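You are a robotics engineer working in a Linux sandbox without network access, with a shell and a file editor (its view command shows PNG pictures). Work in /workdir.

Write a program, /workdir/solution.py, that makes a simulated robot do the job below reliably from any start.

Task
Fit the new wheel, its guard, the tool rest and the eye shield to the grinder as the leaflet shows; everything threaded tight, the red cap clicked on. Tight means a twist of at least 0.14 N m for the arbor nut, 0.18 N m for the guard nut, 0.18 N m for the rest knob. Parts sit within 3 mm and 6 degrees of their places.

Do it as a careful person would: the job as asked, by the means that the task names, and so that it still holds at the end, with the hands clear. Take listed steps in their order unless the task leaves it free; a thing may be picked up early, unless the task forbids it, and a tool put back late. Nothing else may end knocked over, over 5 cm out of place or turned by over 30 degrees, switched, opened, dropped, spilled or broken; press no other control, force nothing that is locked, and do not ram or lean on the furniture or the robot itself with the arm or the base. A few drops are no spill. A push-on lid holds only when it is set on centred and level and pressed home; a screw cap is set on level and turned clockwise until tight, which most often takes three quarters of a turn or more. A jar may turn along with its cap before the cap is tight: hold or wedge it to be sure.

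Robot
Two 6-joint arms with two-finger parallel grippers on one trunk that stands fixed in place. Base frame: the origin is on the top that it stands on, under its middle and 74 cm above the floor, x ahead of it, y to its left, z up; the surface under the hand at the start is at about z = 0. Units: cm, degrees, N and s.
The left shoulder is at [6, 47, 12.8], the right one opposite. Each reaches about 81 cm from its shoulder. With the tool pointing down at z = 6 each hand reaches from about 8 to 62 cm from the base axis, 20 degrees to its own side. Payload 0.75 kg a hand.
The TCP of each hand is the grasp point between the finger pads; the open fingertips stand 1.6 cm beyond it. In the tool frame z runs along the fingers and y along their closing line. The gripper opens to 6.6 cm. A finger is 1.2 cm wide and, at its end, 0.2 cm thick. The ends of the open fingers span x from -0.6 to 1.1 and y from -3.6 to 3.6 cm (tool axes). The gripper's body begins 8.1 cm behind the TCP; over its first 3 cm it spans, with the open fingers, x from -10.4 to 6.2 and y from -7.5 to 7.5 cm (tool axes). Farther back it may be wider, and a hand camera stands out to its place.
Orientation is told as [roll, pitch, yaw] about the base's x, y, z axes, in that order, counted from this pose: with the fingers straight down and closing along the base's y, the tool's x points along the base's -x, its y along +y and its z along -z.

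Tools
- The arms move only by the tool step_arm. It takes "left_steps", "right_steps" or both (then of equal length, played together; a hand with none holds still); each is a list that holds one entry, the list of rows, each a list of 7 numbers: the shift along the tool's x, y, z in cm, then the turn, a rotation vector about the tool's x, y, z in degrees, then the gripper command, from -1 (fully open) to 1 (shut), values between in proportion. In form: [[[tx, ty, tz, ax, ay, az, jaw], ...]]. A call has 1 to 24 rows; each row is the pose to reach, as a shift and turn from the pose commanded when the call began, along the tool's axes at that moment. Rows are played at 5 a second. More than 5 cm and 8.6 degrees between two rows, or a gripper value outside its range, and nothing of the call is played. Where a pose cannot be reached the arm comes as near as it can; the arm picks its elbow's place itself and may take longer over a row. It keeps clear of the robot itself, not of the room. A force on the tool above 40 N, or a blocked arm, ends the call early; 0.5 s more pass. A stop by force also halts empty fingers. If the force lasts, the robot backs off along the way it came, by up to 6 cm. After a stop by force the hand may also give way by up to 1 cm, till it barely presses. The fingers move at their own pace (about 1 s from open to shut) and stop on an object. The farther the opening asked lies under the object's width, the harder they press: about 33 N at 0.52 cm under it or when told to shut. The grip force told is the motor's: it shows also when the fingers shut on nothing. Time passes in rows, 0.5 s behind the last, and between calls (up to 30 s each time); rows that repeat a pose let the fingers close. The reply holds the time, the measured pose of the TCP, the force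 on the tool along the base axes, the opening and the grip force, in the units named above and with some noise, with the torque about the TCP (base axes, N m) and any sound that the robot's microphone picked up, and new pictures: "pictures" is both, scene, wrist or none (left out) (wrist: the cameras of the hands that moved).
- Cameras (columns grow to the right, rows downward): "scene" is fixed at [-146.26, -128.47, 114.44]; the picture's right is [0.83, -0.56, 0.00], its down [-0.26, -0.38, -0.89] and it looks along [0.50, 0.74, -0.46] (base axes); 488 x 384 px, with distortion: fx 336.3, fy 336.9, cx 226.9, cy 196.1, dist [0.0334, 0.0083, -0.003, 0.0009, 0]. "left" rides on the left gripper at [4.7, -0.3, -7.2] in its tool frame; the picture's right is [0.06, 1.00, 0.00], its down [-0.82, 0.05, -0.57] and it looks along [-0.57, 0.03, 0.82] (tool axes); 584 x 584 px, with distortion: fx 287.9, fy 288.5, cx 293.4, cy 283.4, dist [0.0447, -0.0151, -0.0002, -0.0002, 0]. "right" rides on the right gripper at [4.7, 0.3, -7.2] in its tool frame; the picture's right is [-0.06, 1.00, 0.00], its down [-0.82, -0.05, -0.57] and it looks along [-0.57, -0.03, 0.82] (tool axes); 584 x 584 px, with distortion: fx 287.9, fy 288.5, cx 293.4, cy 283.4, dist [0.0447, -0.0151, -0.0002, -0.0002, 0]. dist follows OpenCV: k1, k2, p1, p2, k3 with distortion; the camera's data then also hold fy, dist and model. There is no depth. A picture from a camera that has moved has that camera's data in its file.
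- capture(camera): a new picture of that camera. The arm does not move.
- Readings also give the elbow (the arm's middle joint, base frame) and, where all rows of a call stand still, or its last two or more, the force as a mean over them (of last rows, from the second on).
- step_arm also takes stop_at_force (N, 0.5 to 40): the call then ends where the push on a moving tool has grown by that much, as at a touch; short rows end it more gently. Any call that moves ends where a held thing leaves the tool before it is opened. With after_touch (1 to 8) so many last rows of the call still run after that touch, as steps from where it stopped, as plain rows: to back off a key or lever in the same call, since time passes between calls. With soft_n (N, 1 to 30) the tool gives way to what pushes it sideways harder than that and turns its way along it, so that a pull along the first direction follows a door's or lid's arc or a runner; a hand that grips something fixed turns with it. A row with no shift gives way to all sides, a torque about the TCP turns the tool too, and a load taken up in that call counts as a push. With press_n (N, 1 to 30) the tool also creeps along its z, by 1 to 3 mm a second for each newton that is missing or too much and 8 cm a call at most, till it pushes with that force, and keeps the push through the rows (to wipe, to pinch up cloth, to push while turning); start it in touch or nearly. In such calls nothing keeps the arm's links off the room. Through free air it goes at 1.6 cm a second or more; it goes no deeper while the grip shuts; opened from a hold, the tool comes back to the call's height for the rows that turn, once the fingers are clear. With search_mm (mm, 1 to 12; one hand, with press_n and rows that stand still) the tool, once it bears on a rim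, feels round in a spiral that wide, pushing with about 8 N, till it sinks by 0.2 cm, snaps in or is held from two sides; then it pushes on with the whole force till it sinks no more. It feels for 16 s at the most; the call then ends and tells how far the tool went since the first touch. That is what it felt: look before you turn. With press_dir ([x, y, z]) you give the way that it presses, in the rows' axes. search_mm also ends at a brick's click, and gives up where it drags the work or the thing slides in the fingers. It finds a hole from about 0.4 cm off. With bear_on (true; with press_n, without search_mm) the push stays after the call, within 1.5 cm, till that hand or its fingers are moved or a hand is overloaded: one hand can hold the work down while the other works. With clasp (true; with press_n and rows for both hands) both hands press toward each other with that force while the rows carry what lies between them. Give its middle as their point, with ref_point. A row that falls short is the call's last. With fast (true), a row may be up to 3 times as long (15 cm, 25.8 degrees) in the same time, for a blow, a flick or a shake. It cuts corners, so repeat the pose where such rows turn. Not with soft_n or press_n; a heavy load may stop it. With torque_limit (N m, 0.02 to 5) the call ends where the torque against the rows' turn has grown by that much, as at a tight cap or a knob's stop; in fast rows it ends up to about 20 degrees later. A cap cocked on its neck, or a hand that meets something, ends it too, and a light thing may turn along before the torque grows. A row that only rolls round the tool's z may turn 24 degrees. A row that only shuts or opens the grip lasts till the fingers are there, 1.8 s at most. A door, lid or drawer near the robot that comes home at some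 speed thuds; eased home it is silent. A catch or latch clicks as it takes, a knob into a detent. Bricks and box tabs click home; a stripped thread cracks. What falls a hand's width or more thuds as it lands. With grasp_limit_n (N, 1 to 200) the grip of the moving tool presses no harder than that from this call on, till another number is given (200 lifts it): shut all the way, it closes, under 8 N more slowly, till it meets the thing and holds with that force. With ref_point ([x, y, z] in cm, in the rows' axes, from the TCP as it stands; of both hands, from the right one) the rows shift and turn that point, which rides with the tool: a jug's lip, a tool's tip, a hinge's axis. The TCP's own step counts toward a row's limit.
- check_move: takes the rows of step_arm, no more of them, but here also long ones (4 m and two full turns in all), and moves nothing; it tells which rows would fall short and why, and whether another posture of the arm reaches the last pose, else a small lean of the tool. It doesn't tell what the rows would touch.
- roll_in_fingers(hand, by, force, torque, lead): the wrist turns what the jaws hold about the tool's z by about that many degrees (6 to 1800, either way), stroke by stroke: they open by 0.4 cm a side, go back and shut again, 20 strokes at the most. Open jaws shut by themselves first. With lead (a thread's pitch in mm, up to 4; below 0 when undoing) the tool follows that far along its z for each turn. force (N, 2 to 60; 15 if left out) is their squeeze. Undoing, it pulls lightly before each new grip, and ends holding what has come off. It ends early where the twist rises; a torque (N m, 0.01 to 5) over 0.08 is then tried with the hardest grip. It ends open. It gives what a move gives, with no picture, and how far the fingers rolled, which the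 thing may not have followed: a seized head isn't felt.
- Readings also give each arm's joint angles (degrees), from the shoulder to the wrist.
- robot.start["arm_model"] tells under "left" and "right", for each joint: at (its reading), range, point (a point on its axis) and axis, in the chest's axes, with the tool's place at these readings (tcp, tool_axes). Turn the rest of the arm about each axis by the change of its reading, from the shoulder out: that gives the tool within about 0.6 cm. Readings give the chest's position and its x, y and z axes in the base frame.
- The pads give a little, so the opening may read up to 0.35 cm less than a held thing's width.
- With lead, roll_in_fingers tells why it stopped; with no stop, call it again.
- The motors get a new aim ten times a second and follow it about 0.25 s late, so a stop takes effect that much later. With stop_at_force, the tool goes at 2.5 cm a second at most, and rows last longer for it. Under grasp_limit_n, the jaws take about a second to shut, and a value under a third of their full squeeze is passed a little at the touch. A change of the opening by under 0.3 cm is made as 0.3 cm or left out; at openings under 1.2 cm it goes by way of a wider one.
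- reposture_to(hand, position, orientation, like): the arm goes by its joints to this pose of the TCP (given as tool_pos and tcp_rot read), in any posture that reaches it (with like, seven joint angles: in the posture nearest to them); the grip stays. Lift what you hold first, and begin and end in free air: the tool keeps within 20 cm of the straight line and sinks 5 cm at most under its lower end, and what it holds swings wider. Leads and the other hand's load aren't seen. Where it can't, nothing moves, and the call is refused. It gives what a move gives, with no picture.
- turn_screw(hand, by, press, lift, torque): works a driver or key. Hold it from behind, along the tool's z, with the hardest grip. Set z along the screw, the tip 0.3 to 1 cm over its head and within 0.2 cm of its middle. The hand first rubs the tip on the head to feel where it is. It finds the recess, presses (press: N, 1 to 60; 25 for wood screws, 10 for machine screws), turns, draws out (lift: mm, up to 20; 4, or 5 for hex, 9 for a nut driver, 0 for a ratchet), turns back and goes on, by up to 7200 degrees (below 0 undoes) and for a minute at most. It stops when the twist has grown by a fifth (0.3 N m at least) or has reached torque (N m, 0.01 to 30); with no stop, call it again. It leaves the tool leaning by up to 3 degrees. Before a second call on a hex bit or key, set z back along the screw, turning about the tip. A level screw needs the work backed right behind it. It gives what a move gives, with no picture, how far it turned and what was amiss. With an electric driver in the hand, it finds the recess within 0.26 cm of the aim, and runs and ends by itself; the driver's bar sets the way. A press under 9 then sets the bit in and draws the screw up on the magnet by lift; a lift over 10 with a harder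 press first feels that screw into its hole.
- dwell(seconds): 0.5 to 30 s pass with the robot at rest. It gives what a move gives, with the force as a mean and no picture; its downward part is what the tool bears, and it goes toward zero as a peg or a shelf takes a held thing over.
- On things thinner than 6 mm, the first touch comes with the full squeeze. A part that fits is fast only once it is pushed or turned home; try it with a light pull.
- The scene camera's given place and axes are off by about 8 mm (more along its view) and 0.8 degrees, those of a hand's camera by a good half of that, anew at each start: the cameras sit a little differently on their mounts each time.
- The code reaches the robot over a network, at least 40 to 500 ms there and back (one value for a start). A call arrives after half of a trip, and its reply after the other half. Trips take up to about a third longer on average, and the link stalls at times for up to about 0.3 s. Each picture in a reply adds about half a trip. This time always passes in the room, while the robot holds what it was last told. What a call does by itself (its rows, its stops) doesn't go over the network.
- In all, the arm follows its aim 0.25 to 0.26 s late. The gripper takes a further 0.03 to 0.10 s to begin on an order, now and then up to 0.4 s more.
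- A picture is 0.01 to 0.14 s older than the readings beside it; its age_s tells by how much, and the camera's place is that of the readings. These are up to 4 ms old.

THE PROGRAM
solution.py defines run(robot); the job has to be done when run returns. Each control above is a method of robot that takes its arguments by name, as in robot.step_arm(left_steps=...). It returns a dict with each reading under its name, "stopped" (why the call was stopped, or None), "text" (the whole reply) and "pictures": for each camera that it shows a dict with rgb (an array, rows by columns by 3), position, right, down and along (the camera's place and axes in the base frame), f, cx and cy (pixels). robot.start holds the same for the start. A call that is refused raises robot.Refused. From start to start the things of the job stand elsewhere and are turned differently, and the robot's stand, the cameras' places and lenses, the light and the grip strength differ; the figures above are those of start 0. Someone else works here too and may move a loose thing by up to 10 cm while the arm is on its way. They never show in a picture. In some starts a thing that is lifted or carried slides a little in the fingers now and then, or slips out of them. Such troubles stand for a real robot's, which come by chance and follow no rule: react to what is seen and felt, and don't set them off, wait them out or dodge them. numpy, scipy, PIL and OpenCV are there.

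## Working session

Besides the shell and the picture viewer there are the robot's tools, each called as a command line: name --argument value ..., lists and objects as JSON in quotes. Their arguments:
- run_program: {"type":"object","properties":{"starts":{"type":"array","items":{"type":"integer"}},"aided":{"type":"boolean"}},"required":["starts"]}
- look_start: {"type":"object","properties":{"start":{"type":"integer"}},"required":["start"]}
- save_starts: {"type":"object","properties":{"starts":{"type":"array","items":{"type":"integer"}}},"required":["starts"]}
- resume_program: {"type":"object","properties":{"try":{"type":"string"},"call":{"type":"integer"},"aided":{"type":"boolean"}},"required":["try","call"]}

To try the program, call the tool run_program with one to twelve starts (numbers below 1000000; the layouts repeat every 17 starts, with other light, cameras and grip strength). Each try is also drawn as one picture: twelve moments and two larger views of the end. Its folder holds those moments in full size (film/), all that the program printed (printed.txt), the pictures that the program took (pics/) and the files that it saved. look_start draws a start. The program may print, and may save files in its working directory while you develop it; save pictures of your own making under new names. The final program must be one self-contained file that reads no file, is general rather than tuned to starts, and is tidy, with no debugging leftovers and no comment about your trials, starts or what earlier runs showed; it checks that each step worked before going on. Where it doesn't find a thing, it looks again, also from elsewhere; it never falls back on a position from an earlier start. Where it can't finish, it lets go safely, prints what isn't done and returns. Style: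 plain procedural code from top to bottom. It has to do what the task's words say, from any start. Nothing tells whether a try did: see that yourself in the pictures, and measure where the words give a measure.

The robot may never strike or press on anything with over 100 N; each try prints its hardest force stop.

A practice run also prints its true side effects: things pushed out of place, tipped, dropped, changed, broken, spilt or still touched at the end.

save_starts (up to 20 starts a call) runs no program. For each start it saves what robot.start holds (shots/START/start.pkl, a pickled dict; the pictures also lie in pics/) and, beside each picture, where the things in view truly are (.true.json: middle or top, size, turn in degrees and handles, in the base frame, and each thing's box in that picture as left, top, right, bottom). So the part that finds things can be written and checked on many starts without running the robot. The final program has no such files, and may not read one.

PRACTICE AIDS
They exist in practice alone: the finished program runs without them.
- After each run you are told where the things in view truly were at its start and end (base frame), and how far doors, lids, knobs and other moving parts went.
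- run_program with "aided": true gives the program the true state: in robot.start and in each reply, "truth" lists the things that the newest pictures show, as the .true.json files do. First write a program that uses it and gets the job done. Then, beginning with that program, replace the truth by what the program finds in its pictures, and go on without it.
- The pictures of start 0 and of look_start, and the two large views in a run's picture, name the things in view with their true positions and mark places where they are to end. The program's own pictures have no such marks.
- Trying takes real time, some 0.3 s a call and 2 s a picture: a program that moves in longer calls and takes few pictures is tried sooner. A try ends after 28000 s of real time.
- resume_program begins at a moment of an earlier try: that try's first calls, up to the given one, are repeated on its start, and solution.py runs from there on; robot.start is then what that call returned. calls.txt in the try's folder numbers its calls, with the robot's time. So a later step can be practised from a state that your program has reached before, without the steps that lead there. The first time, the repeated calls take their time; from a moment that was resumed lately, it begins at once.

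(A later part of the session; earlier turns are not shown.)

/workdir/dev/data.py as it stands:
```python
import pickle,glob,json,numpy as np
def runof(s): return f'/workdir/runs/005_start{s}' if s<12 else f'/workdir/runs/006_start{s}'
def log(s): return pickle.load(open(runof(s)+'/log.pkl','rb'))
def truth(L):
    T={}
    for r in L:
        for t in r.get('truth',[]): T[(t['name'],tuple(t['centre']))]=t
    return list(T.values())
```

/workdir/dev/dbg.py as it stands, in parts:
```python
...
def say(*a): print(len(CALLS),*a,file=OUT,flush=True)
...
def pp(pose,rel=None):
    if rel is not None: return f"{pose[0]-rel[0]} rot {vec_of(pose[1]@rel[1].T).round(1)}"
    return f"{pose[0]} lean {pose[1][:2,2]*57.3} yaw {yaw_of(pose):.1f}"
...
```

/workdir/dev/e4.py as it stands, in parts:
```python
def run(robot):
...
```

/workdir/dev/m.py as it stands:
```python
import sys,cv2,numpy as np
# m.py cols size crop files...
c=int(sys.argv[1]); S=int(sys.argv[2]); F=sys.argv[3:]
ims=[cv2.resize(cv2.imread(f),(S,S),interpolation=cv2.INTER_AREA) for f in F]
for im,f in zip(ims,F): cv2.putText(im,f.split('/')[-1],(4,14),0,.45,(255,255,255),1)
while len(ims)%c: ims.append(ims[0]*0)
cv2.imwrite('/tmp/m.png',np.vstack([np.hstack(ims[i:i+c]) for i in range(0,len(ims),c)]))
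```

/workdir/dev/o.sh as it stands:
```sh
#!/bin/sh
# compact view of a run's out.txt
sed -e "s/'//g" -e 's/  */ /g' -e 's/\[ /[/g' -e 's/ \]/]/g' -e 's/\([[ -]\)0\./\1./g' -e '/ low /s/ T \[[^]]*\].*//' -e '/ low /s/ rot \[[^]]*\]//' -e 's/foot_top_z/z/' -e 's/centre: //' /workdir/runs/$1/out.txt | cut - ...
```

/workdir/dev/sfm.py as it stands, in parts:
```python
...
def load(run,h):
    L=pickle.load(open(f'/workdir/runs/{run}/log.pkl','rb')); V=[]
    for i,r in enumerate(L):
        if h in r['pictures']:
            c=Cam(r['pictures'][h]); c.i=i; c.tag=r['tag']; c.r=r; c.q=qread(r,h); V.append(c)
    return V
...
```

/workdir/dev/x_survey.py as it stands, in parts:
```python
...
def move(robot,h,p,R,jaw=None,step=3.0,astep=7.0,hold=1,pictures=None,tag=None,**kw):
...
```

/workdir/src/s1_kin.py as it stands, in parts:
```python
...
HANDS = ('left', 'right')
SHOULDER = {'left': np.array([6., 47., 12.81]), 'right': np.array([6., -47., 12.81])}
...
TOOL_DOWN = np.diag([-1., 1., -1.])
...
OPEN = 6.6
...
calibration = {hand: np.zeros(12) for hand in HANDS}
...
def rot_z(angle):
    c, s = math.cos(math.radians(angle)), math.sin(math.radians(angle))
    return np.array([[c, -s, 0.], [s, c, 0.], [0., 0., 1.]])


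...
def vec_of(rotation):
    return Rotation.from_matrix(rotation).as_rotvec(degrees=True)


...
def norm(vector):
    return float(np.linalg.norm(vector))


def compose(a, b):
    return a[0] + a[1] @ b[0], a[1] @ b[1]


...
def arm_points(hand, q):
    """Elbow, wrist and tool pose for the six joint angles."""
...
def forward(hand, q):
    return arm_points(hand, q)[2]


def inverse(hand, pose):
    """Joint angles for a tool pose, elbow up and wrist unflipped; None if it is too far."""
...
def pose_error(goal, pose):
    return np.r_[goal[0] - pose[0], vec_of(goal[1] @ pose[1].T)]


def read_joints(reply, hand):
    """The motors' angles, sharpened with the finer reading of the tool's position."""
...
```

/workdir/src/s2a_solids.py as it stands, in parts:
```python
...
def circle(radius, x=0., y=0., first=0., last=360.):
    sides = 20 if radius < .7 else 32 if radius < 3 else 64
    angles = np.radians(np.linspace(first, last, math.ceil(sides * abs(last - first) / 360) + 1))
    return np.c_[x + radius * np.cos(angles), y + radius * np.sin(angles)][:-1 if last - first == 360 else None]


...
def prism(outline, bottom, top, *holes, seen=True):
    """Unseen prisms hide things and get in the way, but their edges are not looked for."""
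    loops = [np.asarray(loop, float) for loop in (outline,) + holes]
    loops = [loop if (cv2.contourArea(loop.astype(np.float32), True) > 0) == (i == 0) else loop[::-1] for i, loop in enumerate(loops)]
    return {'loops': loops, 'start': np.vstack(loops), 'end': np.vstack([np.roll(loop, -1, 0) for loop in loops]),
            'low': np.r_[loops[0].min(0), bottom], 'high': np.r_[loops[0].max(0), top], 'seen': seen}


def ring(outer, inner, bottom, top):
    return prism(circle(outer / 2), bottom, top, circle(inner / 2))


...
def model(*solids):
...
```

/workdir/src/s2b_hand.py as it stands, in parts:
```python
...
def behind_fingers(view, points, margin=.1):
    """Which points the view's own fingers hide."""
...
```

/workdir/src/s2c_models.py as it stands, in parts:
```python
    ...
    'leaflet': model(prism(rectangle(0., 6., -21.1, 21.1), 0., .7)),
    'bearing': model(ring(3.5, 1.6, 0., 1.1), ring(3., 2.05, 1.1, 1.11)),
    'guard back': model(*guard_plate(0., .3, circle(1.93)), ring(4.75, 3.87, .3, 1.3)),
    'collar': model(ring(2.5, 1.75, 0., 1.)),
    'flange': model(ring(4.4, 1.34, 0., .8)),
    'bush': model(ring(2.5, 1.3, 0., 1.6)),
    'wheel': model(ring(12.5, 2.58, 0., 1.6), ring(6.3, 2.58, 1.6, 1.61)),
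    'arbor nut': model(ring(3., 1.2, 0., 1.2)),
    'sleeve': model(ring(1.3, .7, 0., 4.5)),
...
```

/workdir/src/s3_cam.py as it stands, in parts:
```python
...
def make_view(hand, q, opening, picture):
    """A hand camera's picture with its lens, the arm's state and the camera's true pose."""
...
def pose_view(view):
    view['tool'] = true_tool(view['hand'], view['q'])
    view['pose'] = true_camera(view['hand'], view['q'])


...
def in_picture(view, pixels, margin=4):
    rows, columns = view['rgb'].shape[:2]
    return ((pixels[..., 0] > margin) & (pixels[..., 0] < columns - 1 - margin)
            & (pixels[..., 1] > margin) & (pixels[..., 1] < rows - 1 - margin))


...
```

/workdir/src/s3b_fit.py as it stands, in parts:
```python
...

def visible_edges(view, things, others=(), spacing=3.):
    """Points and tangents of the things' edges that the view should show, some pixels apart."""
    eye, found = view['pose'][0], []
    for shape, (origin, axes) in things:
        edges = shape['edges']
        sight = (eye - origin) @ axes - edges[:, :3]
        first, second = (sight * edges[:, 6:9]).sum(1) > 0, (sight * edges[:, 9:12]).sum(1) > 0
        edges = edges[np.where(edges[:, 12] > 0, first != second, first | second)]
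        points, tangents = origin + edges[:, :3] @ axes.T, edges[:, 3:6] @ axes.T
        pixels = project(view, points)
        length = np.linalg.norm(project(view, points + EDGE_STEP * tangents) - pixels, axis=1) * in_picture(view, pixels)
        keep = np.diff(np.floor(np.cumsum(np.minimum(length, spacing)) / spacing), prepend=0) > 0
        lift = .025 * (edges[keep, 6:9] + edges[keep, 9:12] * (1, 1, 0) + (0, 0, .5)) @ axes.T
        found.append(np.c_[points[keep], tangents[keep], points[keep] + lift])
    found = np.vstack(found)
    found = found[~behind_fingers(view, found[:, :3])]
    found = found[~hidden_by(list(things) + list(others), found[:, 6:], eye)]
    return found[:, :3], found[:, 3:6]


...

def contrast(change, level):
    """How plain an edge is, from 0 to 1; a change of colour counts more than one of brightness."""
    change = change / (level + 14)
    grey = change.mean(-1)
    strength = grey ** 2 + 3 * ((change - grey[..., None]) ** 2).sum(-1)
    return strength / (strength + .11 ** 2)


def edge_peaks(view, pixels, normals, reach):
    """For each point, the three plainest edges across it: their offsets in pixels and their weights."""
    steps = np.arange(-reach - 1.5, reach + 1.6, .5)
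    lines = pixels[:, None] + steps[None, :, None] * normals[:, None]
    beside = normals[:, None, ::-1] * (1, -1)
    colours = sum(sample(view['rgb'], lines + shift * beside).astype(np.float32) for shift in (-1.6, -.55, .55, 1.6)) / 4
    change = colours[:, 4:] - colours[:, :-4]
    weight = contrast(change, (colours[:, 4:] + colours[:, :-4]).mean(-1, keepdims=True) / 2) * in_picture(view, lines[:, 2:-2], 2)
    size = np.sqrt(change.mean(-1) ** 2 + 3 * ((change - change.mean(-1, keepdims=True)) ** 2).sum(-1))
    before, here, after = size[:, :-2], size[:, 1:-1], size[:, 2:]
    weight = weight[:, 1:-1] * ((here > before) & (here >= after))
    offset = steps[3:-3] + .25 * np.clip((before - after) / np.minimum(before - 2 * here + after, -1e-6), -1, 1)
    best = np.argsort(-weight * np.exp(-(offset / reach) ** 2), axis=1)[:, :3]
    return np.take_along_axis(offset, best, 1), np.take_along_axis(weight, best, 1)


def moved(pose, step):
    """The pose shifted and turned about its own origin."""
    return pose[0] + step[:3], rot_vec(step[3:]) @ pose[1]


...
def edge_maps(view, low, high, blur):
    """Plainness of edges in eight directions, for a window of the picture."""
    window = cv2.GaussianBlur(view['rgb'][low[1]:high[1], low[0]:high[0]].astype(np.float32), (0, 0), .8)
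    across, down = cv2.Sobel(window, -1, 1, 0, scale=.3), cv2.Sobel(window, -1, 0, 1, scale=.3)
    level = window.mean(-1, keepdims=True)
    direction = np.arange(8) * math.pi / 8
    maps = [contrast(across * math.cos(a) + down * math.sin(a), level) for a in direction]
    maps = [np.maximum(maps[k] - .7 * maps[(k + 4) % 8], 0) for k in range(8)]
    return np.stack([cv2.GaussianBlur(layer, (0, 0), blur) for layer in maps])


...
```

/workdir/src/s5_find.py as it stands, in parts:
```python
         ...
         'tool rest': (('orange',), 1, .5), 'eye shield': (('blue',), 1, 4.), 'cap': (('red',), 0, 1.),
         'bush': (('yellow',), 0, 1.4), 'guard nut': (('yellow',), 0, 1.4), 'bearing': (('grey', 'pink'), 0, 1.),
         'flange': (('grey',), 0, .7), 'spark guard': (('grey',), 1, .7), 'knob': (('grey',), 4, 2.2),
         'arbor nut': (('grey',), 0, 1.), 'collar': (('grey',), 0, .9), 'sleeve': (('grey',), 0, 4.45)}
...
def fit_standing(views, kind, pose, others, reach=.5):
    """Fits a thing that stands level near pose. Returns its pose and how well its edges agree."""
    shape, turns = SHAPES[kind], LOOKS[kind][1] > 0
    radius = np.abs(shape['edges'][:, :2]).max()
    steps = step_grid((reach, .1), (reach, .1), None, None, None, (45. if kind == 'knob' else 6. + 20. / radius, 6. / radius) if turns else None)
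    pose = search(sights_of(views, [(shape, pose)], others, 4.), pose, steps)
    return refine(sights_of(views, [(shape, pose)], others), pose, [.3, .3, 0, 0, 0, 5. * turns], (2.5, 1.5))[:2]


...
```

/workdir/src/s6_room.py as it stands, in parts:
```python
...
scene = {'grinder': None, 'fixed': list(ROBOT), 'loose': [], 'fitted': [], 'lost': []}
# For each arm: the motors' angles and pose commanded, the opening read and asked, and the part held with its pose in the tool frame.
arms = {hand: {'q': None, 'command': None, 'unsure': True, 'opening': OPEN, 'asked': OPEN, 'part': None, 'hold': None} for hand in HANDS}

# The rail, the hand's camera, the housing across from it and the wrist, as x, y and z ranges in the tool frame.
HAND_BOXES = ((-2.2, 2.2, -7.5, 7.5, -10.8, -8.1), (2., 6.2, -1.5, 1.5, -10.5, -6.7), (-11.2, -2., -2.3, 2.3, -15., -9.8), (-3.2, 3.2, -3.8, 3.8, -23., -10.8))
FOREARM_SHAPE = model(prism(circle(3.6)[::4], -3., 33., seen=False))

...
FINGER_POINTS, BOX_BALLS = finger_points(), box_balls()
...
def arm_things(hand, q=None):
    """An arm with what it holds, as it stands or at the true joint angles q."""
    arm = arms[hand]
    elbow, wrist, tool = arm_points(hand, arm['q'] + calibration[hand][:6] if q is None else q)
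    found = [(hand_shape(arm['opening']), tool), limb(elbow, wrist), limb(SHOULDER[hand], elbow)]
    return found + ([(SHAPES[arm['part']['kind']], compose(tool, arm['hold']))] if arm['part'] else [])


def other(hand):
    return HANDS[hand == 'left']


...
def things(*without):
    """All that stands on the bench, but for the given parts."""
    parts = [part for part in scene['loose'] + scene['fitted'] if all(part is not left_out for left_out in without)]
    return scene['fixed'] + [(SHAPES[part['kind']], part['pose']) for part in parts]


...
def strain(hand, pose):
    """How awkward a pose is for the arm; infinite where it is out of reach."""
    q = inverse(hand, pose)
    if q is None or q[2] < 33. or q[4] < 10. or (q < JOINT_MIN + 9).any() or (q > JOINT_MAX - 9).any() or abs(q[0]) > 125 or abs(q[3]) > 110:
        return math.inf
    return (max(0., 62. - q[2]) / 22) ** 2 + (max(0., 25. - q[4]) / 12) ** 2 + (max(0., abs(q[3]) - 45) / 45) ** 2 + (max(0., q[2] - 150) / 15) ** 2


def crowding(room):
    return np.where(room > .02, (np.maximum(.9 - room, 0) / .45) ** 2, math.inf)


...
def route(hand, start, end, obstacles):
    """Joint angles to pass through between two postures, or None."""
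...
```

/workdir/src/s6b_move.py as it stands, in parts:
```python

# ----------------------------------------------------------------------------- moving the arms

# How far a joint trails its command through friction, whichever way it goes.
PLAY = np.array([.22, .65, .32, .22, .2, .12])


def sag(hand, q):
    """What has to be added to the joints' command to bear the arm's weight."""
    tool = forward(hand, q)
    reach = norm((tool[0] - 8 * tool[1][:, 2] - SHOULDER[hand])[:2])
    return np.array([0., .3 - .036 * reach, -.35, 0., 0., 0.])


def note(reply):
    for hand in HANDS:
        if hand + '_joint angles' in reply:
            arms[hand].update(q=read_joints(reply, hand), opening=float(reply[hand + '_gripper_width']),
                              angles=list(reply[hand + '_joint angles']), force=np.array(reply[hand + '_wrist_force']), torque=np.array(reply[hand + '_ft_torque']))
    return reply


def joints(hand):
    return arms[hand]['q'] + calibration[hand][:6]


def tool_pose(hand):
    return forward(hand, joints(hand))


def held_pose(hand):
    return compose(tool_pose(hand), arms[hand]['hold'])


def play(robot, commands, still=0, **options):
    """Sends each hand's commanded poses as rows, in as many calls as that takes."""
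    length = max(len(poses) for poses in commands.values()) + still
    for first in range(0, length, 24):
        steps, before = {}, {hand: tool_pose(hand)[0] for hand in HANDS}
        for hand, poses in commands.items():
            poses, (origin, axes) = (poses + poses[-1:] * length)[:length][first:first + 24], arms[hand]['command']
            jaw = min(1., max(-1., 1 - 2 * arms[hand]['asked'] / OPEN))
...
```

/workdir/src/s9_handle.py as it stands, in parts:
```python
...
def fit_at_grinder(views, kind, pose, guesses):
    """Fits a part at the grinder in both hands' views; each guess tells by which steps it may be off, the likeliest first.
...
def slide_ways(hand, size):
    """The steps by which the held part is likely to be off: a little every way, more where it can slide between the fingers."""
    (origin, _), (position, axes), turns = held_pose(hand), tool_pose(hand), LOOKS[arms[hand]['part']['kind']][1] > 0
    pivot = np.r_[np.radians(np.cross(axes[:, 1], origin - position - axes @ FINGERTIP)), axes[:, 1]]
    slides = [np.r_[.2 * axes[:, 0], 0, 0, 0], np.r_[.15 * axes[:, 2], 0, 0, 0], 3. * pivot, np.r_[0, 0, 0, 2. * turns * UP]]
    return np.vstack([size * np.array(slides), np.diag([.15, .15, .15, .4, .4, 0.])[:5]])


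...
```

```bash
cd /workdir && python - <<'E'
import re
p='src/s2c_models.py'; s=open(p).read()
s=s.replace("model(ring(3.5, 1.6, 0., 1.1), ring(3., 2.05, 1.1, 1.11))","model(ring(3.5, 1.58, 0., 1.1), ring(3.05, 2.07, 1.1, 1.11))")
s=s.replace("model(ring(2.5, 1.75, 0., 1.))","model(ring(2.5, 1.73, 0., 1.))")
s=s.replace("model(ring(4.4, 1.34, 0., .8))","model(ring(4.4, 1.36, 0., .6), ring(1.5, 1.36, .6, .8), prism(circle(1.1), .6, .8, circle(.72), seen=False))")
s=s.replace("model(ring(2.5, 1.3, 0., 1.6))","model(ring(2.5, 1.32, 0., 1.38), ring(2.23, 1.52, 1.58, 1.6))")
s=s.replace("model(ring(3., 1.2, 0., 1.2))","model(ring(2.92, 1.3, 0., 1.2))")
open(p,'w').write(s)
p='src/s5_find.py'; s=open(p).read()
s=s.replace("'bush': (('yellow',), 0, 1.4)","'bush': (('yellow',), 0, 1.35)").replace("'flange': (('grey',), 0, .7)","'flange': (('grey',), 0, .6)")
open(p,'w').write(s)
E
cat > /tmp/p1.py <<'E'
exec(open('/workdir/dev/load.py').read())
import cProfile,pstats
def setup(f):
    d=pickle.load(open(f,'rb')); calibration.update(d['cal']); arms.update(d['arms']); scene['fitted']=d['fitted']; scene['grinder']=d['grinder']
    for v in d['views']: pose_view(v)
    return d
def go():
  for n in ('aim155','aim211','aim074','aim276'):
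    d=setup(f'runs/015_start1/{n}.pkl'); hand=d['views'][0]['hand']; t=time.time()
    pose,a=fit_at_grinder(d['views'],d['kind'],held_pose(hand),[slide_ways(hand,s) for s in (.15,1.,1.7,3.)]); print(n,pose[0]-d['pose'][0],a,time.time()-t)
cProfile.run('go()','/tmp/prof'); pstats.Stats('/tmp/prof').sort_stats('cumtime').print_stats(16)
E
python /tmp/p1.py | cut -c1-140 | grep -v '^$'
```

```text
   fits [0.71, 0.71, 0.71, 0.72]
aim155 [-0.07 -0.01  0.3 ] 0.7146192050401041 0.7068808078765869
   fits [0.65, 0.64, 0.64, 0.64]
aim211 [ 0.01  0.   -0.01] 0.6451021672029859 1.5213651657104492
   fits [0.62, 0.63, 0.62, 0.62]
aim074 [ 0.02 -0.    0.01] 0.6242302646180163 1.8632605075836182
   fits [0.69, 0.69, 0.69, 0.69]
aim276 [-0.1   0.01  0.18] 0.6946627723240762 0.6164636611938477
Thu Dec 24 12:36:29 2026    /tmp/prof
         359390 function calls (359376 primitive calls) in 4.721 seconds
   Ordered by: cumulative time
   List reduced from 266 to 16 due to restriction <16>
   ncalls  tottime  percall  cumtime  percall filename:lineno(function)
        1    0.000    0.000    4.721    4.721 {built-in method builtins.exec}
        1    0.000    0.000    4.721    4.721 <string>:1(<module>)
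        1    0.000    0.000    4.721    4.721 /tmp/p1.py:7(go)
        4    0.001    0.000    4.704    1.176 /workdir/src/s9_handle.py:63(fit_at_grinder)
       72    0.619    0.009    3.609    0.050 /workdir/src/s3b_fit.py:108(edge_scores)
       16    0.035    0.002    3.272    0.204 /workdir/src/s3b_fit.py:129(home_in)
      136    0.282    0.002    2.748    0.020 /workdir/src/s3b_fit.py:97(edge_maps)
     1232    0.526    0.000    2.096    0.002 /workdir/src/s3b_fit.py:31(contrast)
    26927    1.835    0.000    1.835    0.000 {method 'reduce' of 'numpy.ufunc' objects}
     2280    0.004    0.000    0.974    0.000 {method 'mean' of 'numpy.ndarray' objects}
        8    0.000    0.000    0.845    0.106 /workdir/src/s9_handle.py:52(anchor)
     6315    0.005    0.000    0.820    0.000 {method 'sum' of 'numpy.ndarray' objects}
      112    0.052    0.000    0.662    0.006 /workdir/src/s3b_fit.py:5(visible_edges)
      112    0.019    0.000    0.488    0.004 /workdir/src/s2a_solids.py:91(hidden_by)
```

```bash
cd /workdir && cat > /tmp/a9.py <<'E'
exec(open('/workdir/dev/load.py').read())
D=pickle.load(open('/tmp/D.pkl','rb'))
def rng(h,q):
    e,w,t=arm_points(h,q); e,f,t=np.diff([SHOULDER[h],e,w,t[0]],axis=0)@rot_z(q[0])[:,0]
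    return np.array([0,.65-(.89*e+1.54*f+.55*t)/30,-.33,0,-.007*t,0]),np.array([.13,.38+.0157*(e+f+t),.47,.1,.2,.11])
for g,c in ((0,0),(.2,.5),(.4,0),(.4,.5),(.4,1),(.6,.5),(.8,.5),(1,.5)):
    X={}; E=[[] for _ in range(6)]
    for d in D:
        x=X.setdefault((d['r'],d['h']),np.zeros((2,6))); s,p=rng(d['h'],d['q'])
        if d['F'][2]>6.5: continue
        for j in range(6):
            if abs(d['dq'][j])>.1 and np.sign(d['dq'][j])==np.sign(d['dc'][j]):
                k=int(d['dq'][j]>0); e=d['lag'][j]-s[j]-(2*k-1)*p[j]-x[k,j]
                if np.abs(d['dq']).max()<12: E[j].append(e); e=np.clip(e,-.6,.6); x[k,j]+=g*e; x[1-k,j]+=g*c*e
    print(g,c,np.array([np.mean(np.abs(e)) for e in E]).round(3).tolist(),[len(e) for e in E])
E
python /tmp/a9.py
```

```text
0 0 [0.077, 0.164, 0.179, 0.192, 0.176, 0.177] [143, 161, 231, 170, 246, 164]
0.2 0.5 [0.075, 0.163, 0.168, 0.172, 0.172, 0.161] [143, 161, 231, 170, 246, 164]
0.4 0 [0.077, 0.164, 0.175, 0.173, 0.175, 0.158] [143, 161, 231, 170, 246, 164]
0.4 0.5 [0.076, 0.164, 0.178, 0.169, 0.173, 0.154] [143, 161, 231, 170, 246, 164]
0.4 1 [0.078, 0.163, 0.177, 0.167, 0.175, 0.155] [143, 161, 231, 170, 246, 164]
0.6 0.5 [0.08, 0.166, 0.188, 0.168, 0.181, 0.156] [143, 161, 231, 170, 246, 164]
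0.8 0.5 [0.084, 0.168, 0.2, 0.172, 0.193, 0.167] [143, 161, 231, 170, 246, 164]
1 0.5 [0.089, 0.176, 0.212, 0.177, 0.208, 0.18] [143, 161, 231, 170, 246, 164]
```

```bash
cd /workdir && grep -n -B2 -A2 'out of reach' runs/015_start*/out.txt | cut -c1-330; cat > /tmp/a10.py <<'E'
exec(open('/workdir/dev/load.py').read())
for r in ('015_start0','015_start3','015_start5'):
  C=pickle.load(open(f'runs/{r}/calls.pkl','rb'))
  for n,c in enumerate(C):
    if any('out of reach' in k for k in c[4]):
        h=c[2][0]
        for P in (c[3][h],forward(h,read_joints(c[4],h))):
            q=inverse(h,P); e,w,t=arm_points(h,q); B=BOX_BALLS[:,:3]@P[1].T+P[0]; d=np.linalg.norm((B-SHOULDER[h])[:,:2],axis=1)
            print(r,n,h,P[0],q,'wrist',w,'ball',B[d.argmin()],d.min(),'minz',B[:,2].min())
E
python /tmp/a10.py; rm -f /tmp/m.png; python dev/m.py 3 560 runs/015_start1/pick175_0.jpg runs/015_start1/pick190_0.jpg runs/015_start1/pick204_0.jpg
```

```text
runs/015_start0/out.txt-4-16 dumped state
runs/015_start0/out.txt-5-16 ===== 0 bearing 1.65 left -30.0 [10.37 31.15 -0.  ] lean [-0.  0.] yaw 0.0 None 0.3 255
runs/015_start0/out.txt:6:21   ! step_arm {'left hand out of reach, approached as far as the arm can': "row 3 (row 3: the arm would meet the robot's body; short by 0.5 cm and 0.0 degrees)"}
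runs/015_start0/out.txt-7-23 picked [10.26 31.19 -0.  ] lean [0. 0.] yaw -156.0 0.74 F [ 1.4 -0.1 -5.1] T [-0.2   0.1  -0.07] w 3.27 g 32.7 [-0.01  0.    0.25] rot [-0.3 -0.3 -0.1]
runs/015_start0/out.txt-8-29    fits [0.71, 0.71, 0.71, 0.71]
015_start0 20 left [ 9.08 30.16  1.27] [-106.24   -4.33  148.74   27.18   57.11   29.33] wrist [ 0.09 26.71 18.78] ball [ 3.06 34.66  9.68] 12.685103846494561 minz 6.062230147732418
015_start0 20 left [ 8.72 29.77  1.76] [-106.79   -4.91  147.71   26.47   58.39   29.87] wrist [-0.21 26.41 19.32] ball [ 2.74 34.32 10.18] 13.094560537365167 minz 6.622364616622251
```

View /tmp/m.png

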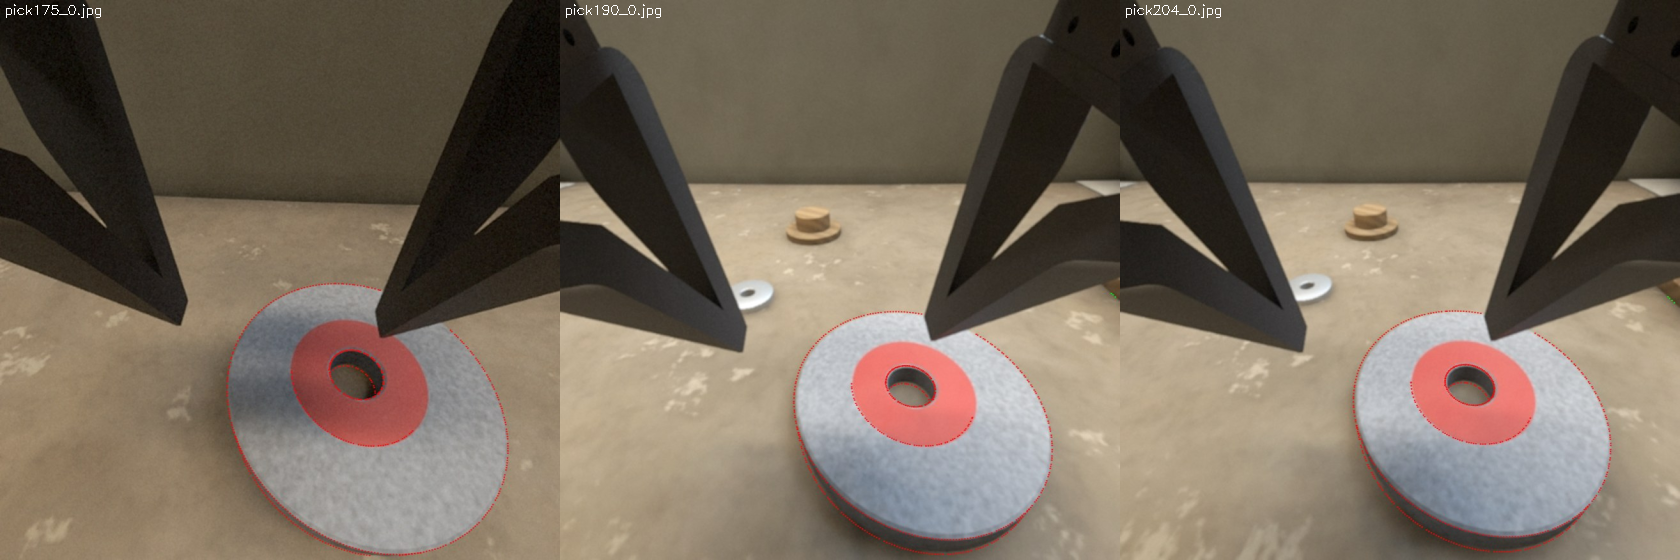

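```bash
cd /workdir && cp -r src /tmp/src_old && python - <<'E'
def sub(p,a,b,n=1):
    s=open(p).read(); assert a in s,(p,a); open(p,'w').write(s.replace(a,b))
def between(p,a,b,new):
    s=open(p).read(); i=s.index(a); j=s.index(b,i) if b else len(s); open(p,'w').write(s[:i]+new+s[j:])
p='src/s3b_fit.py'
sub(p,"def visible_edges(view, things, others=(), spacing=3.):","""# Weighs a change of colour more than one of brightness.
COLOUR_WEIGHTS = np.float32(np.eye(3) * 3 - 2 / 3) / np.float32(math.sqrt(3))


def visible_edges(view, things, others=(), spacing=3., most=2000):""")
sub(p,"    found = found[~behind_fingers(view, found[:, :3])]\n","    found = found[np.linspace(0, len(found) - 1, min(most, len(found))).astype(int)]\n    found = found[~behind_fingers(view, found[:, :3])]\n")
between(p,"def contrast(","def edge_peaks",'''def plainness(strength):
    """From the square of a relative change in colour, how plain an edge is, from 0 to 1."""
    return strength / (strength + .11 ** 2)


''')
between(p,"    change = colours[:, 4:] - colours[:, :-4]","    before, here",'''    change = (colours[:, 4:] - colours[:, :-4]) @ COLOUR_WEIGHTS
    size = np.sqrt(np.einsum('ijk,ijk->ij', change, change))
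    weight = plainness((size / ((colours[:, 4:] + colours[:, :-4]) @ np.full(3, 1 / 6) + 14)) ** 2) * in_picture(view, lines[:, 2:-2], 2)
''')
between(p,"    across, down = cv2.Sobel","    maps = [np.maximum",'''    across, down = [cv2.transform(cv2.Sobel(window, -1, *order, scale=.3), COLOUR_WEIGHTS) for order in ((1, 0), (0, 1))]
    total = np.ones((1, 3), np.float32)
    level = (cv2.transform(window, total) / 3 + 14) ** 2
    xx, xy, yy = [cv2.transform(a * b, total) / level for a, b in ((across, across), (across, down), (down, down))]
    maps = [plainness(xx * math.cos(a) ** 2 + xy * math.sin(2 * a) + yy * math.sin(a) ** 2) for a in np.arange(8) * math.pi / 8]
''')
sub('src/s5_find.py',"pose, [.3, .3, 0, 0, 0, 5. * turns], (2.5, 1.5))[:2]","pose, [.3, .3, 0, 0, 0, 5. * turns], (2.5, 1.5))[:2]")
p='src/s6_room.py'
between(p,"# For each arm: the motors'","# The rail",'''# For each arm: the motors' angles, the pose commanded and how the joints trail it, the opening read and asked,
# and the part held with its pose in the tool frame and the grasp meant.
arms = {hand: {'q': None, 'command': None, 'unsure': True, 'slack': np.zeros(6), 'droop': np.zeros(6), 'touching': False,
               'opening': OPEN, 'asked': OPEN, 'part': None, 'hold': None, 'grasp': None} for hand in HANDS}

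''')
sub(p,"FOREARM_SHAPE = model(prism","HAND_CORNERS = np.array([(0., 7.5, -9.), (0., -7.5, -9.), (-11., 0., -11.), (6., 0., -8.)])\nFOREARM_SHAPE = model(prism")
between(p,"    return (max(0., 62. - q[2])","def crowding",'''    from_base = min(math.hypot(x, y) + max(0., z - 8.) for x, y, z in (pose[0] - SHOULDER[hand] + HAND_CORNERS @ pose[1].T).tolist())
    excess = (62. - q[2]) / 22, (25. - q[4]) / 12, (abs(q[3]) - 45) / 45, (q[2] - 150) / 15, (16. - from_base) / 2.5
    return sum(max(0., value) ** 2 for value in excess)


''')
open('src/s6b_move.py','w').write('''

# ----------------------------------------------------------------------------- moving the arms

MOST_DROOP = np.array([.2, .8, .8, .5, .6, .3])


def trailing(hand, q):
    """How the soft joints trail their command: by so much under the arm's weight, and by up to so much either way through friction."""
    elbow, wrist, tool = arm_points(hand, q)
    upper, fore, outer = np.diff([SHOULDER[hand], elbow, wrist, tool[0]], axis=0) @ rot_z(q[0])[:, 0]
    return (np.array([0., .65 - .03 * upper - .051 * fore - .018 * outer, -.33, 0., -.007 * outer, 0.]),
            np.array([.13, .38 + .0157 * (upper + fore + outer), .47, .1, .2, .11]))


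def resting_command(hand):
    return forward(hand, arms[hand]['q'] + trailing(hand, arms[hand]['q'])[0])


def note(reply):
    for hand in HANDS:
        if hand + '_joint angles' in reply:
            arms[hand].update(q=read_joints(reply, hand), opening=float(reply[hand + '_gripper_width']), angles=list(reply[hand + '_joint angles']),
                              force=np.array(reply[hand + '_wrist_force']), torque=np.array(reply[hand + '_ft_torque']))
    return reply


def joints(hand):
    return arms[hand]['q'] + calibration[hand][:6]


def tool_pose(hand):
    return forward(hand, joints(hand))


def held_pose(hand):
    return compose(tool_pose(hand), arms[hand]['hold'])


def play(robot, commands, still=0, **options):
    """Sends each hand's commanded poses as rows, in as many calls as that takes."""
    length = max(len(poses) for poses in commands.values()) + still
    for first in range(0, length, 24):
        steps = {}
        for hand, poses in commands.items():
            poses, (origin, axes) = (poses + poses[-1:] * length)[:length][first:first + 24], arms[hand]['command']
            jaw = min(1., max(-1., 1 - 2 * arms[hand]['asked'] / OPEN))
            steps[hand + '_steps'] = [[[*map(float, (pose[0] - origin) @ axes), *map(float, vec_of(axes.T @ pose[1])), jaw] for pose in poses]]
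            arms[hand]['command'] = poses[-1]
        last = first + 24 >= length
        reply = note(robot.step_arm(**steps, **{key: value for key, value in options.items() if last or key != 'pictures'}))
        if 'out of reach' in reply['text']:
            for hand in commands:
                arms[hand]['unsure'] = True
        if reply['stopped']:
            for hand in commands:
                arms[hand].update(command=resting_command(hand), unsure=True, slack=np.zeros(6))
            break
    for hand, arm in arms.items():
        if arm['part'] and (arm['opening'] < arm['grasp']['width'] - .7 or hand in commands and 'left the tool' in (reply['stopped'] or '')):
            lose_part(hand)
    return reply


def lose_part(hand):
    say('LOST', hand, pp(held_pose(hand)))  # DBG
    scene['lost'].append((arms[hand]['part']['kind'], held_pose(hand)[0]))
    arms[hand]['part'] = None


def commands_for(hand, path, touching=False):
    """Commanded poses that take the soft joints along a path of true joint angles.

    Where the last move ended short in free air, that is put down to weight and made up for; not so after
    a move that may have touched something, or the tool would press ever harder on it.
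    """
    arm, q = arms[hand], arms[hand]['q']
    sag, friction = trailing(hand, q)
    lag = inverse(hand, arm['command']) - q - sag
    if not arm['touching']:
        beyond = lag - arm['droop'] - np.where(np.abs(arm['slack']) > .9 * friction, arm['slack'], np.clip(lag - arm['droop'], -friction, friction))
        arm['droop'] = np.clip(arm['droop'] + .45 * beyond, -MOST_DROOP, MOST_DROOP)
    slack, commands = np.clip(lag - arm['droop'], -friction, friction), [arm['command']]
    for goal in np.array(path) - calibration[hand][:6]:
        sag, friction = trailing(hand, goal)
        slack, q = np.clip(slack + 2.5 * (goal - q), -friction, friction), goal
        pose = forward(hand, q + sag + slack + arm['droop'])
        step = pose_error(pose, commands[-1])
        count = math.ceil(max(norm(step[:3]) / 4.7, norm(step[3:]) / 8.4, 1e-6))
        commands += [moved(pose, -step * (count - 1 - i) / count) for i in range(count)]
    arm.update(slack=slack, touching=touching)
    return commands[1:]


def paced(hand, corners):
    """Joint angles, one a row, through the corners of a route; slow at its two ends."""
    dense = np.vstack([corners[0]] + [np.linspace(a, b, math.ceil(np.abs(b - a).max() / 2) + 2)[1:] for a, b in zip(corners, corners[1:])])
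    steps = np.array([pose_error(forward(hand, b), forward(hand, a)) for a, b in zip(dense, dense[1:])])
    run = np.r_[0, np.cumsum(np.maximum(np.linalg.norm(steps[:, :3], axis=1) / 3.8, np.linalg.norm(steps[:, 3:], axis=1) / 7.8) + 1e-6)]
    count = math.ceil(run[-1] + 2.2)
    pace = np.minimum(1., np.minimum(np.arange(count) + 1.2, count - np.arange(count) - .5) / 2.5)
    return [np.array([np.interp(at, run, column) for column in dense.T]) for at in np.cumsum(pace) / pace.sum() * run[-1]]


def settle_command(robot, hand):
    """Makes the command known exactly again; only in free air."""
    pose = resting_command(hand)
    angles = Rotation.from_matrix(pose[1] @ TOOL_DOWN.T).as_euler('xyz', degrees=True)
    try:
        note(robot.reposture_to(hand=hand, position=pose[0].tolist(), orientation=angles.tolist(), like=arms[hand]['angles']))
        arms[hand].update(command=pose, unsure=False, slack=np.zeros(6), droop=np.zeros(6))
    except robot.Refused as refusal:
        say('refused', refusal)  # DBG
        pass


def travel(robot, hand, pose, **options):
    """Takes the tool to a pose by a clear route. Returns the reply, or None where it did not get there."""
    if arms[hand]['unsure']:
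        settle_command(robot, hand)
    goal = inverse(hand, pose)
    corners = None if goal is None else route(hand, joints(hand), goal, things() + arm_things(other(hand)))
    say('no route', hand, pp(tool_pose(hand)), pp(pose)) if not corners else 0  # DBG
    reply = corners and play(robot, {hand: commands_for(hand, paced(hand, corners))}, **options)
    return reply if reply and not reply['stopped'] else None


def line_of(hand, poses, speed):
    """Joint angles, one a row, that take the tool through poses in straight lines at so many cm a row."""
    path, start = [], tool_pose(hand)
    for pose in poses:
        step = pose_error(pose, start)
        count = math.ceil(max(norm(step[:3]) / speed, norm(step[3:]) / 6., 1e-6))
        path += [inverse(hand, moved(start, step * (i + 1) / count)) for i in range(count)]
        start = pose
    return [q for q in path if q is not None] or [joints(hand)]


def glide(robot, hand, poses, speed, touching=False, **options):
    return play(robot, {hand: commands_for(hand, line_of(hand, poses, speed), touching)}, **options)


def with_jaws(hand, opening, commands=()):
    """Commands that begin with a row in which only the fingers move."""
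    arms[hand]['asked'] = opening
    return {hand: [arms[hand]['command'], *commands]}


def look(robot, hand, reply=None):
    """The hand's view, from the reply where that holds one, else from a new picture."""
    pictures = reply['pictures'] if reply and hand in (reply.get('pictures') or {}) else robot.capture(camera=hand)['pictures']
    return make_view(hand, arms[hand]['q'], arms[hand]['opening'], pictures[hand])


''')
E
grep -n "too far\|out of reach" runs/015_start0/calls.txt | head -3; python - <<'E'
import pickle
C=pickle.load(open('/workdir/runs/015_start1/calls.pkl','rb'))
print([k for k in C[25][4] if not k.startswith(('left','right'))])
print({k for c in C for k in c[4] if not k.startswith(('left_','right_'))})
E
```

```text
['stopped', 'time', 'chest position', 'chest axes', 'truth']
{"right joints allow a turn about the tool's z of", 'stopped in row 8 (right hand)', 'taken', 'truth', "left joints allow a turn about the tool's z of", 'stopped', 'time', 'chest axes', 'chest position'}
```

```bash
cd /workdir && python - <<'E'
import pickle,numpy as np
C=pickle.load(open('/workdir/runs/015_start1/calls.pkl','rb'))
for n in list(range(16,27))+list(range(46,60)):
    c=C[n]; r=c[4]; T=[(t['name'][:8],t['centre']) for t in r.get('truth',[]) if t['name'] in('guard back',)]
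    print(n+1,c[0],c[2],r.get('time'),r.get('right_tool_pos'),r.get('right_gripper_width'),T, r.get('stopped'))
E
dev/o.sh 015_start1 170 | awk '$1<=66' | grep -v 'fits\| low '; grep -i -A6 "side eff\|dropped" runs/015_start1/printed.txt | head
```

```text
17 step_arm ['right'] 95.1 [19.55, 14.01, 8.13] 6.6 [('guard ba', [54.8, -9.0, 0.7])] None
18 step_arm ['right'] 97.1 [20.13, 15.53, 4.62] 5.29 [('guard ba', [54.8, -9.0, 0.7])] None
19 step_arm ['right'] 98.7 [20.34, 16.39, 3.65] 5.29 [('guard ba', [54.8, -9.0, 0.7])] None
20 step_arm ['right'] 100.3 [20.43, 16.67, 2.86] 5.29 [('guard ba', [54.8, -9.0, 0.7])] None
21 step_arm ['right'] 101.9 [20.45, 16.81, 2.64] 5.29 [('guard ba', [54.8, -9.0, 0.7])] None
22 step_arm ['right'] 103.3 [20.36, 16.92, 2.68] 3.29 [('guard ba', [54.8, -9.0, 0.7])] None
23 step_arm ['right'] 106.5 [19.55, 14.5, 6.55] 3.29 [('guard ba', [54.8, -9.0, 0.7])] None
24 step_arm ['right'] 111.0 [39.96, -21.58, 22.41] 3.29 [('guard ba', [54.8, -9.0, 0.7])] None
25 step_arm ['left'] 115.8 [39.94, -21.67, 22.44] 3.29 [('guard ba', [54.8, -9.0, 0.7])] None
26 step_arm ['right'] 117.6 [39.78, -21.67, 21.95] 3.29 [('guard ba', [54.8, -9.0, 0.7])] None
27 capture [] None None None [('guard ba', [54.8, -9.0, 0.7])] None
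47 capture [] None None None [('guard ba', [54.8, -9.0, 0.7])] None
48 step_arm ['left'] 154.2 [36.8, -21.61, 19.63] 4.09 [('guard ba', [54.8, -9.0, 0.7])] None
49 step_arm ['right'] 157.7 [54.26, -8.56, 8.7] 6.6 [('guard ba', [54.8, -9.0, 0.7])] None
50 step_arm ['right'] 159.8 [55.44, -8.02, 5.09] 6.6 [('guard ba', [47.2, -2.8, 0.7])] None
51 step_arm ['right'] 161.4 [55.95, -7.79, 3.83] 6.6 [('guard ba', [47.2, -2.8, 0.7])] None
52 step_arm ['right'] 163.0 [56.17, -7.58, 3.07] 6.6 [('guard ba', [47.2, -2.8, 0.7])] None
53 step_arm ['right'] 164.6 [56.14, -7.66, 2.53] 6.6 [('guard ba', [47.2, -2.8, 0.7])] None
54 step_arm ['right'] 166.4 [56.15, -7.65, 2.49] 0.0 [('guard ba', [47.2, -2.8, 0.7])] None
55 step_arm ['right'] 169.6 [54.51, -8.35, 6.89] 0.0 [('guard ba', [47.2, -2.8, 0.7])] None
56 step_arm ['right'] 172.2 [41.3, -7.44, 16.2] 6.6 [('guard ba', [47.2, -2.8, 0.7])] None
57 step_arm ['right'] 176.0 [47.95, -20.09, 16.38] 6.6 [('guard ba', [47.2, -2.8, 0.7])] None
58 step_arm ['right'] 179.6 [24.45, -43.94, 30.92] 6.6 [('guard ba', [47.2, -2.8, 0.7])] None
59 step_arm ['left'] 183.9 [24.29, -43.99, 30.81] 6.6 [('guard ba', [47.2, -2.8, 0.7])] None
60 step_arm ['left'] 190.2 [24.26, -44.04, 30.77] 6.6 [('guard ba', [47.2, -2.8, 0.7])] None
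14 cal True
14 True 202.9982237815857
14 missing []
16 dumped state
16 ===== 0 bearing 1.17 right 30.0 [21.2 16.92 -.] lean [-. .] yaw .0 None .4 251
23 picked [21.15 16.8 -.] lean [. .] yaw 72.0 .69 F [2.4 13.6 -1.7] T [.17 .02 -.01] w 3.29 g 22.1 [.31 . .31] rot [.2 .1 .2]
27 measured .73 [.15 -.03 -.16] rot [. 2. .] [{[40.3, -22.0, 19.7], yaw: -105.0, tilt: 2, z: [19.1, 20.4]}]
27 aim 1.2 [.11 -.06 7.36] rot [-. 2. -.3] F [5.1 5.8 2.5] T [-.09 .15 -.08] w 3.29 g 22.2
29 measured .74 [-.02 -.02 -.] rot [.1 .4 .] [{[40.1, -21.8, 18.8], yaw: -105.0, tilt: 1, z: [18.3, 19.4]}]
29 aim .55 [-.07 .16 6.49] rot [.5 .3 .4] F [5.2 5.2 1.9] T [-.08 .15 -.07] w 3.29 g 22.1
29 aimed True
44 lowered True
47 seen .9 [.02 .02 -.] rot [-.3 -.3 -.] [{[40.3, -22.0, 12.4], yaw: -105.0, tilt: 0, z: [11.8, 12.9]}]
47 dumped after0
47 ===== 1 guard back .62 right 20.0 [56.45 -8.22 .] lean [. .] yaw -144.1 None .5 382
55 LOST right [55.45 -8.68 4.56]
55 not picked .6756173892139424
59 search guard back [55.45 -8.68] 3 [([48.9 -2.02 -.] lean [-. -.] yaw -146.5, .67)]
59 ===== 1 guard back .38 right 20.0 [48.9 -2.02 -.] lean [-. -.] yaw -146.5 None .4 440
```

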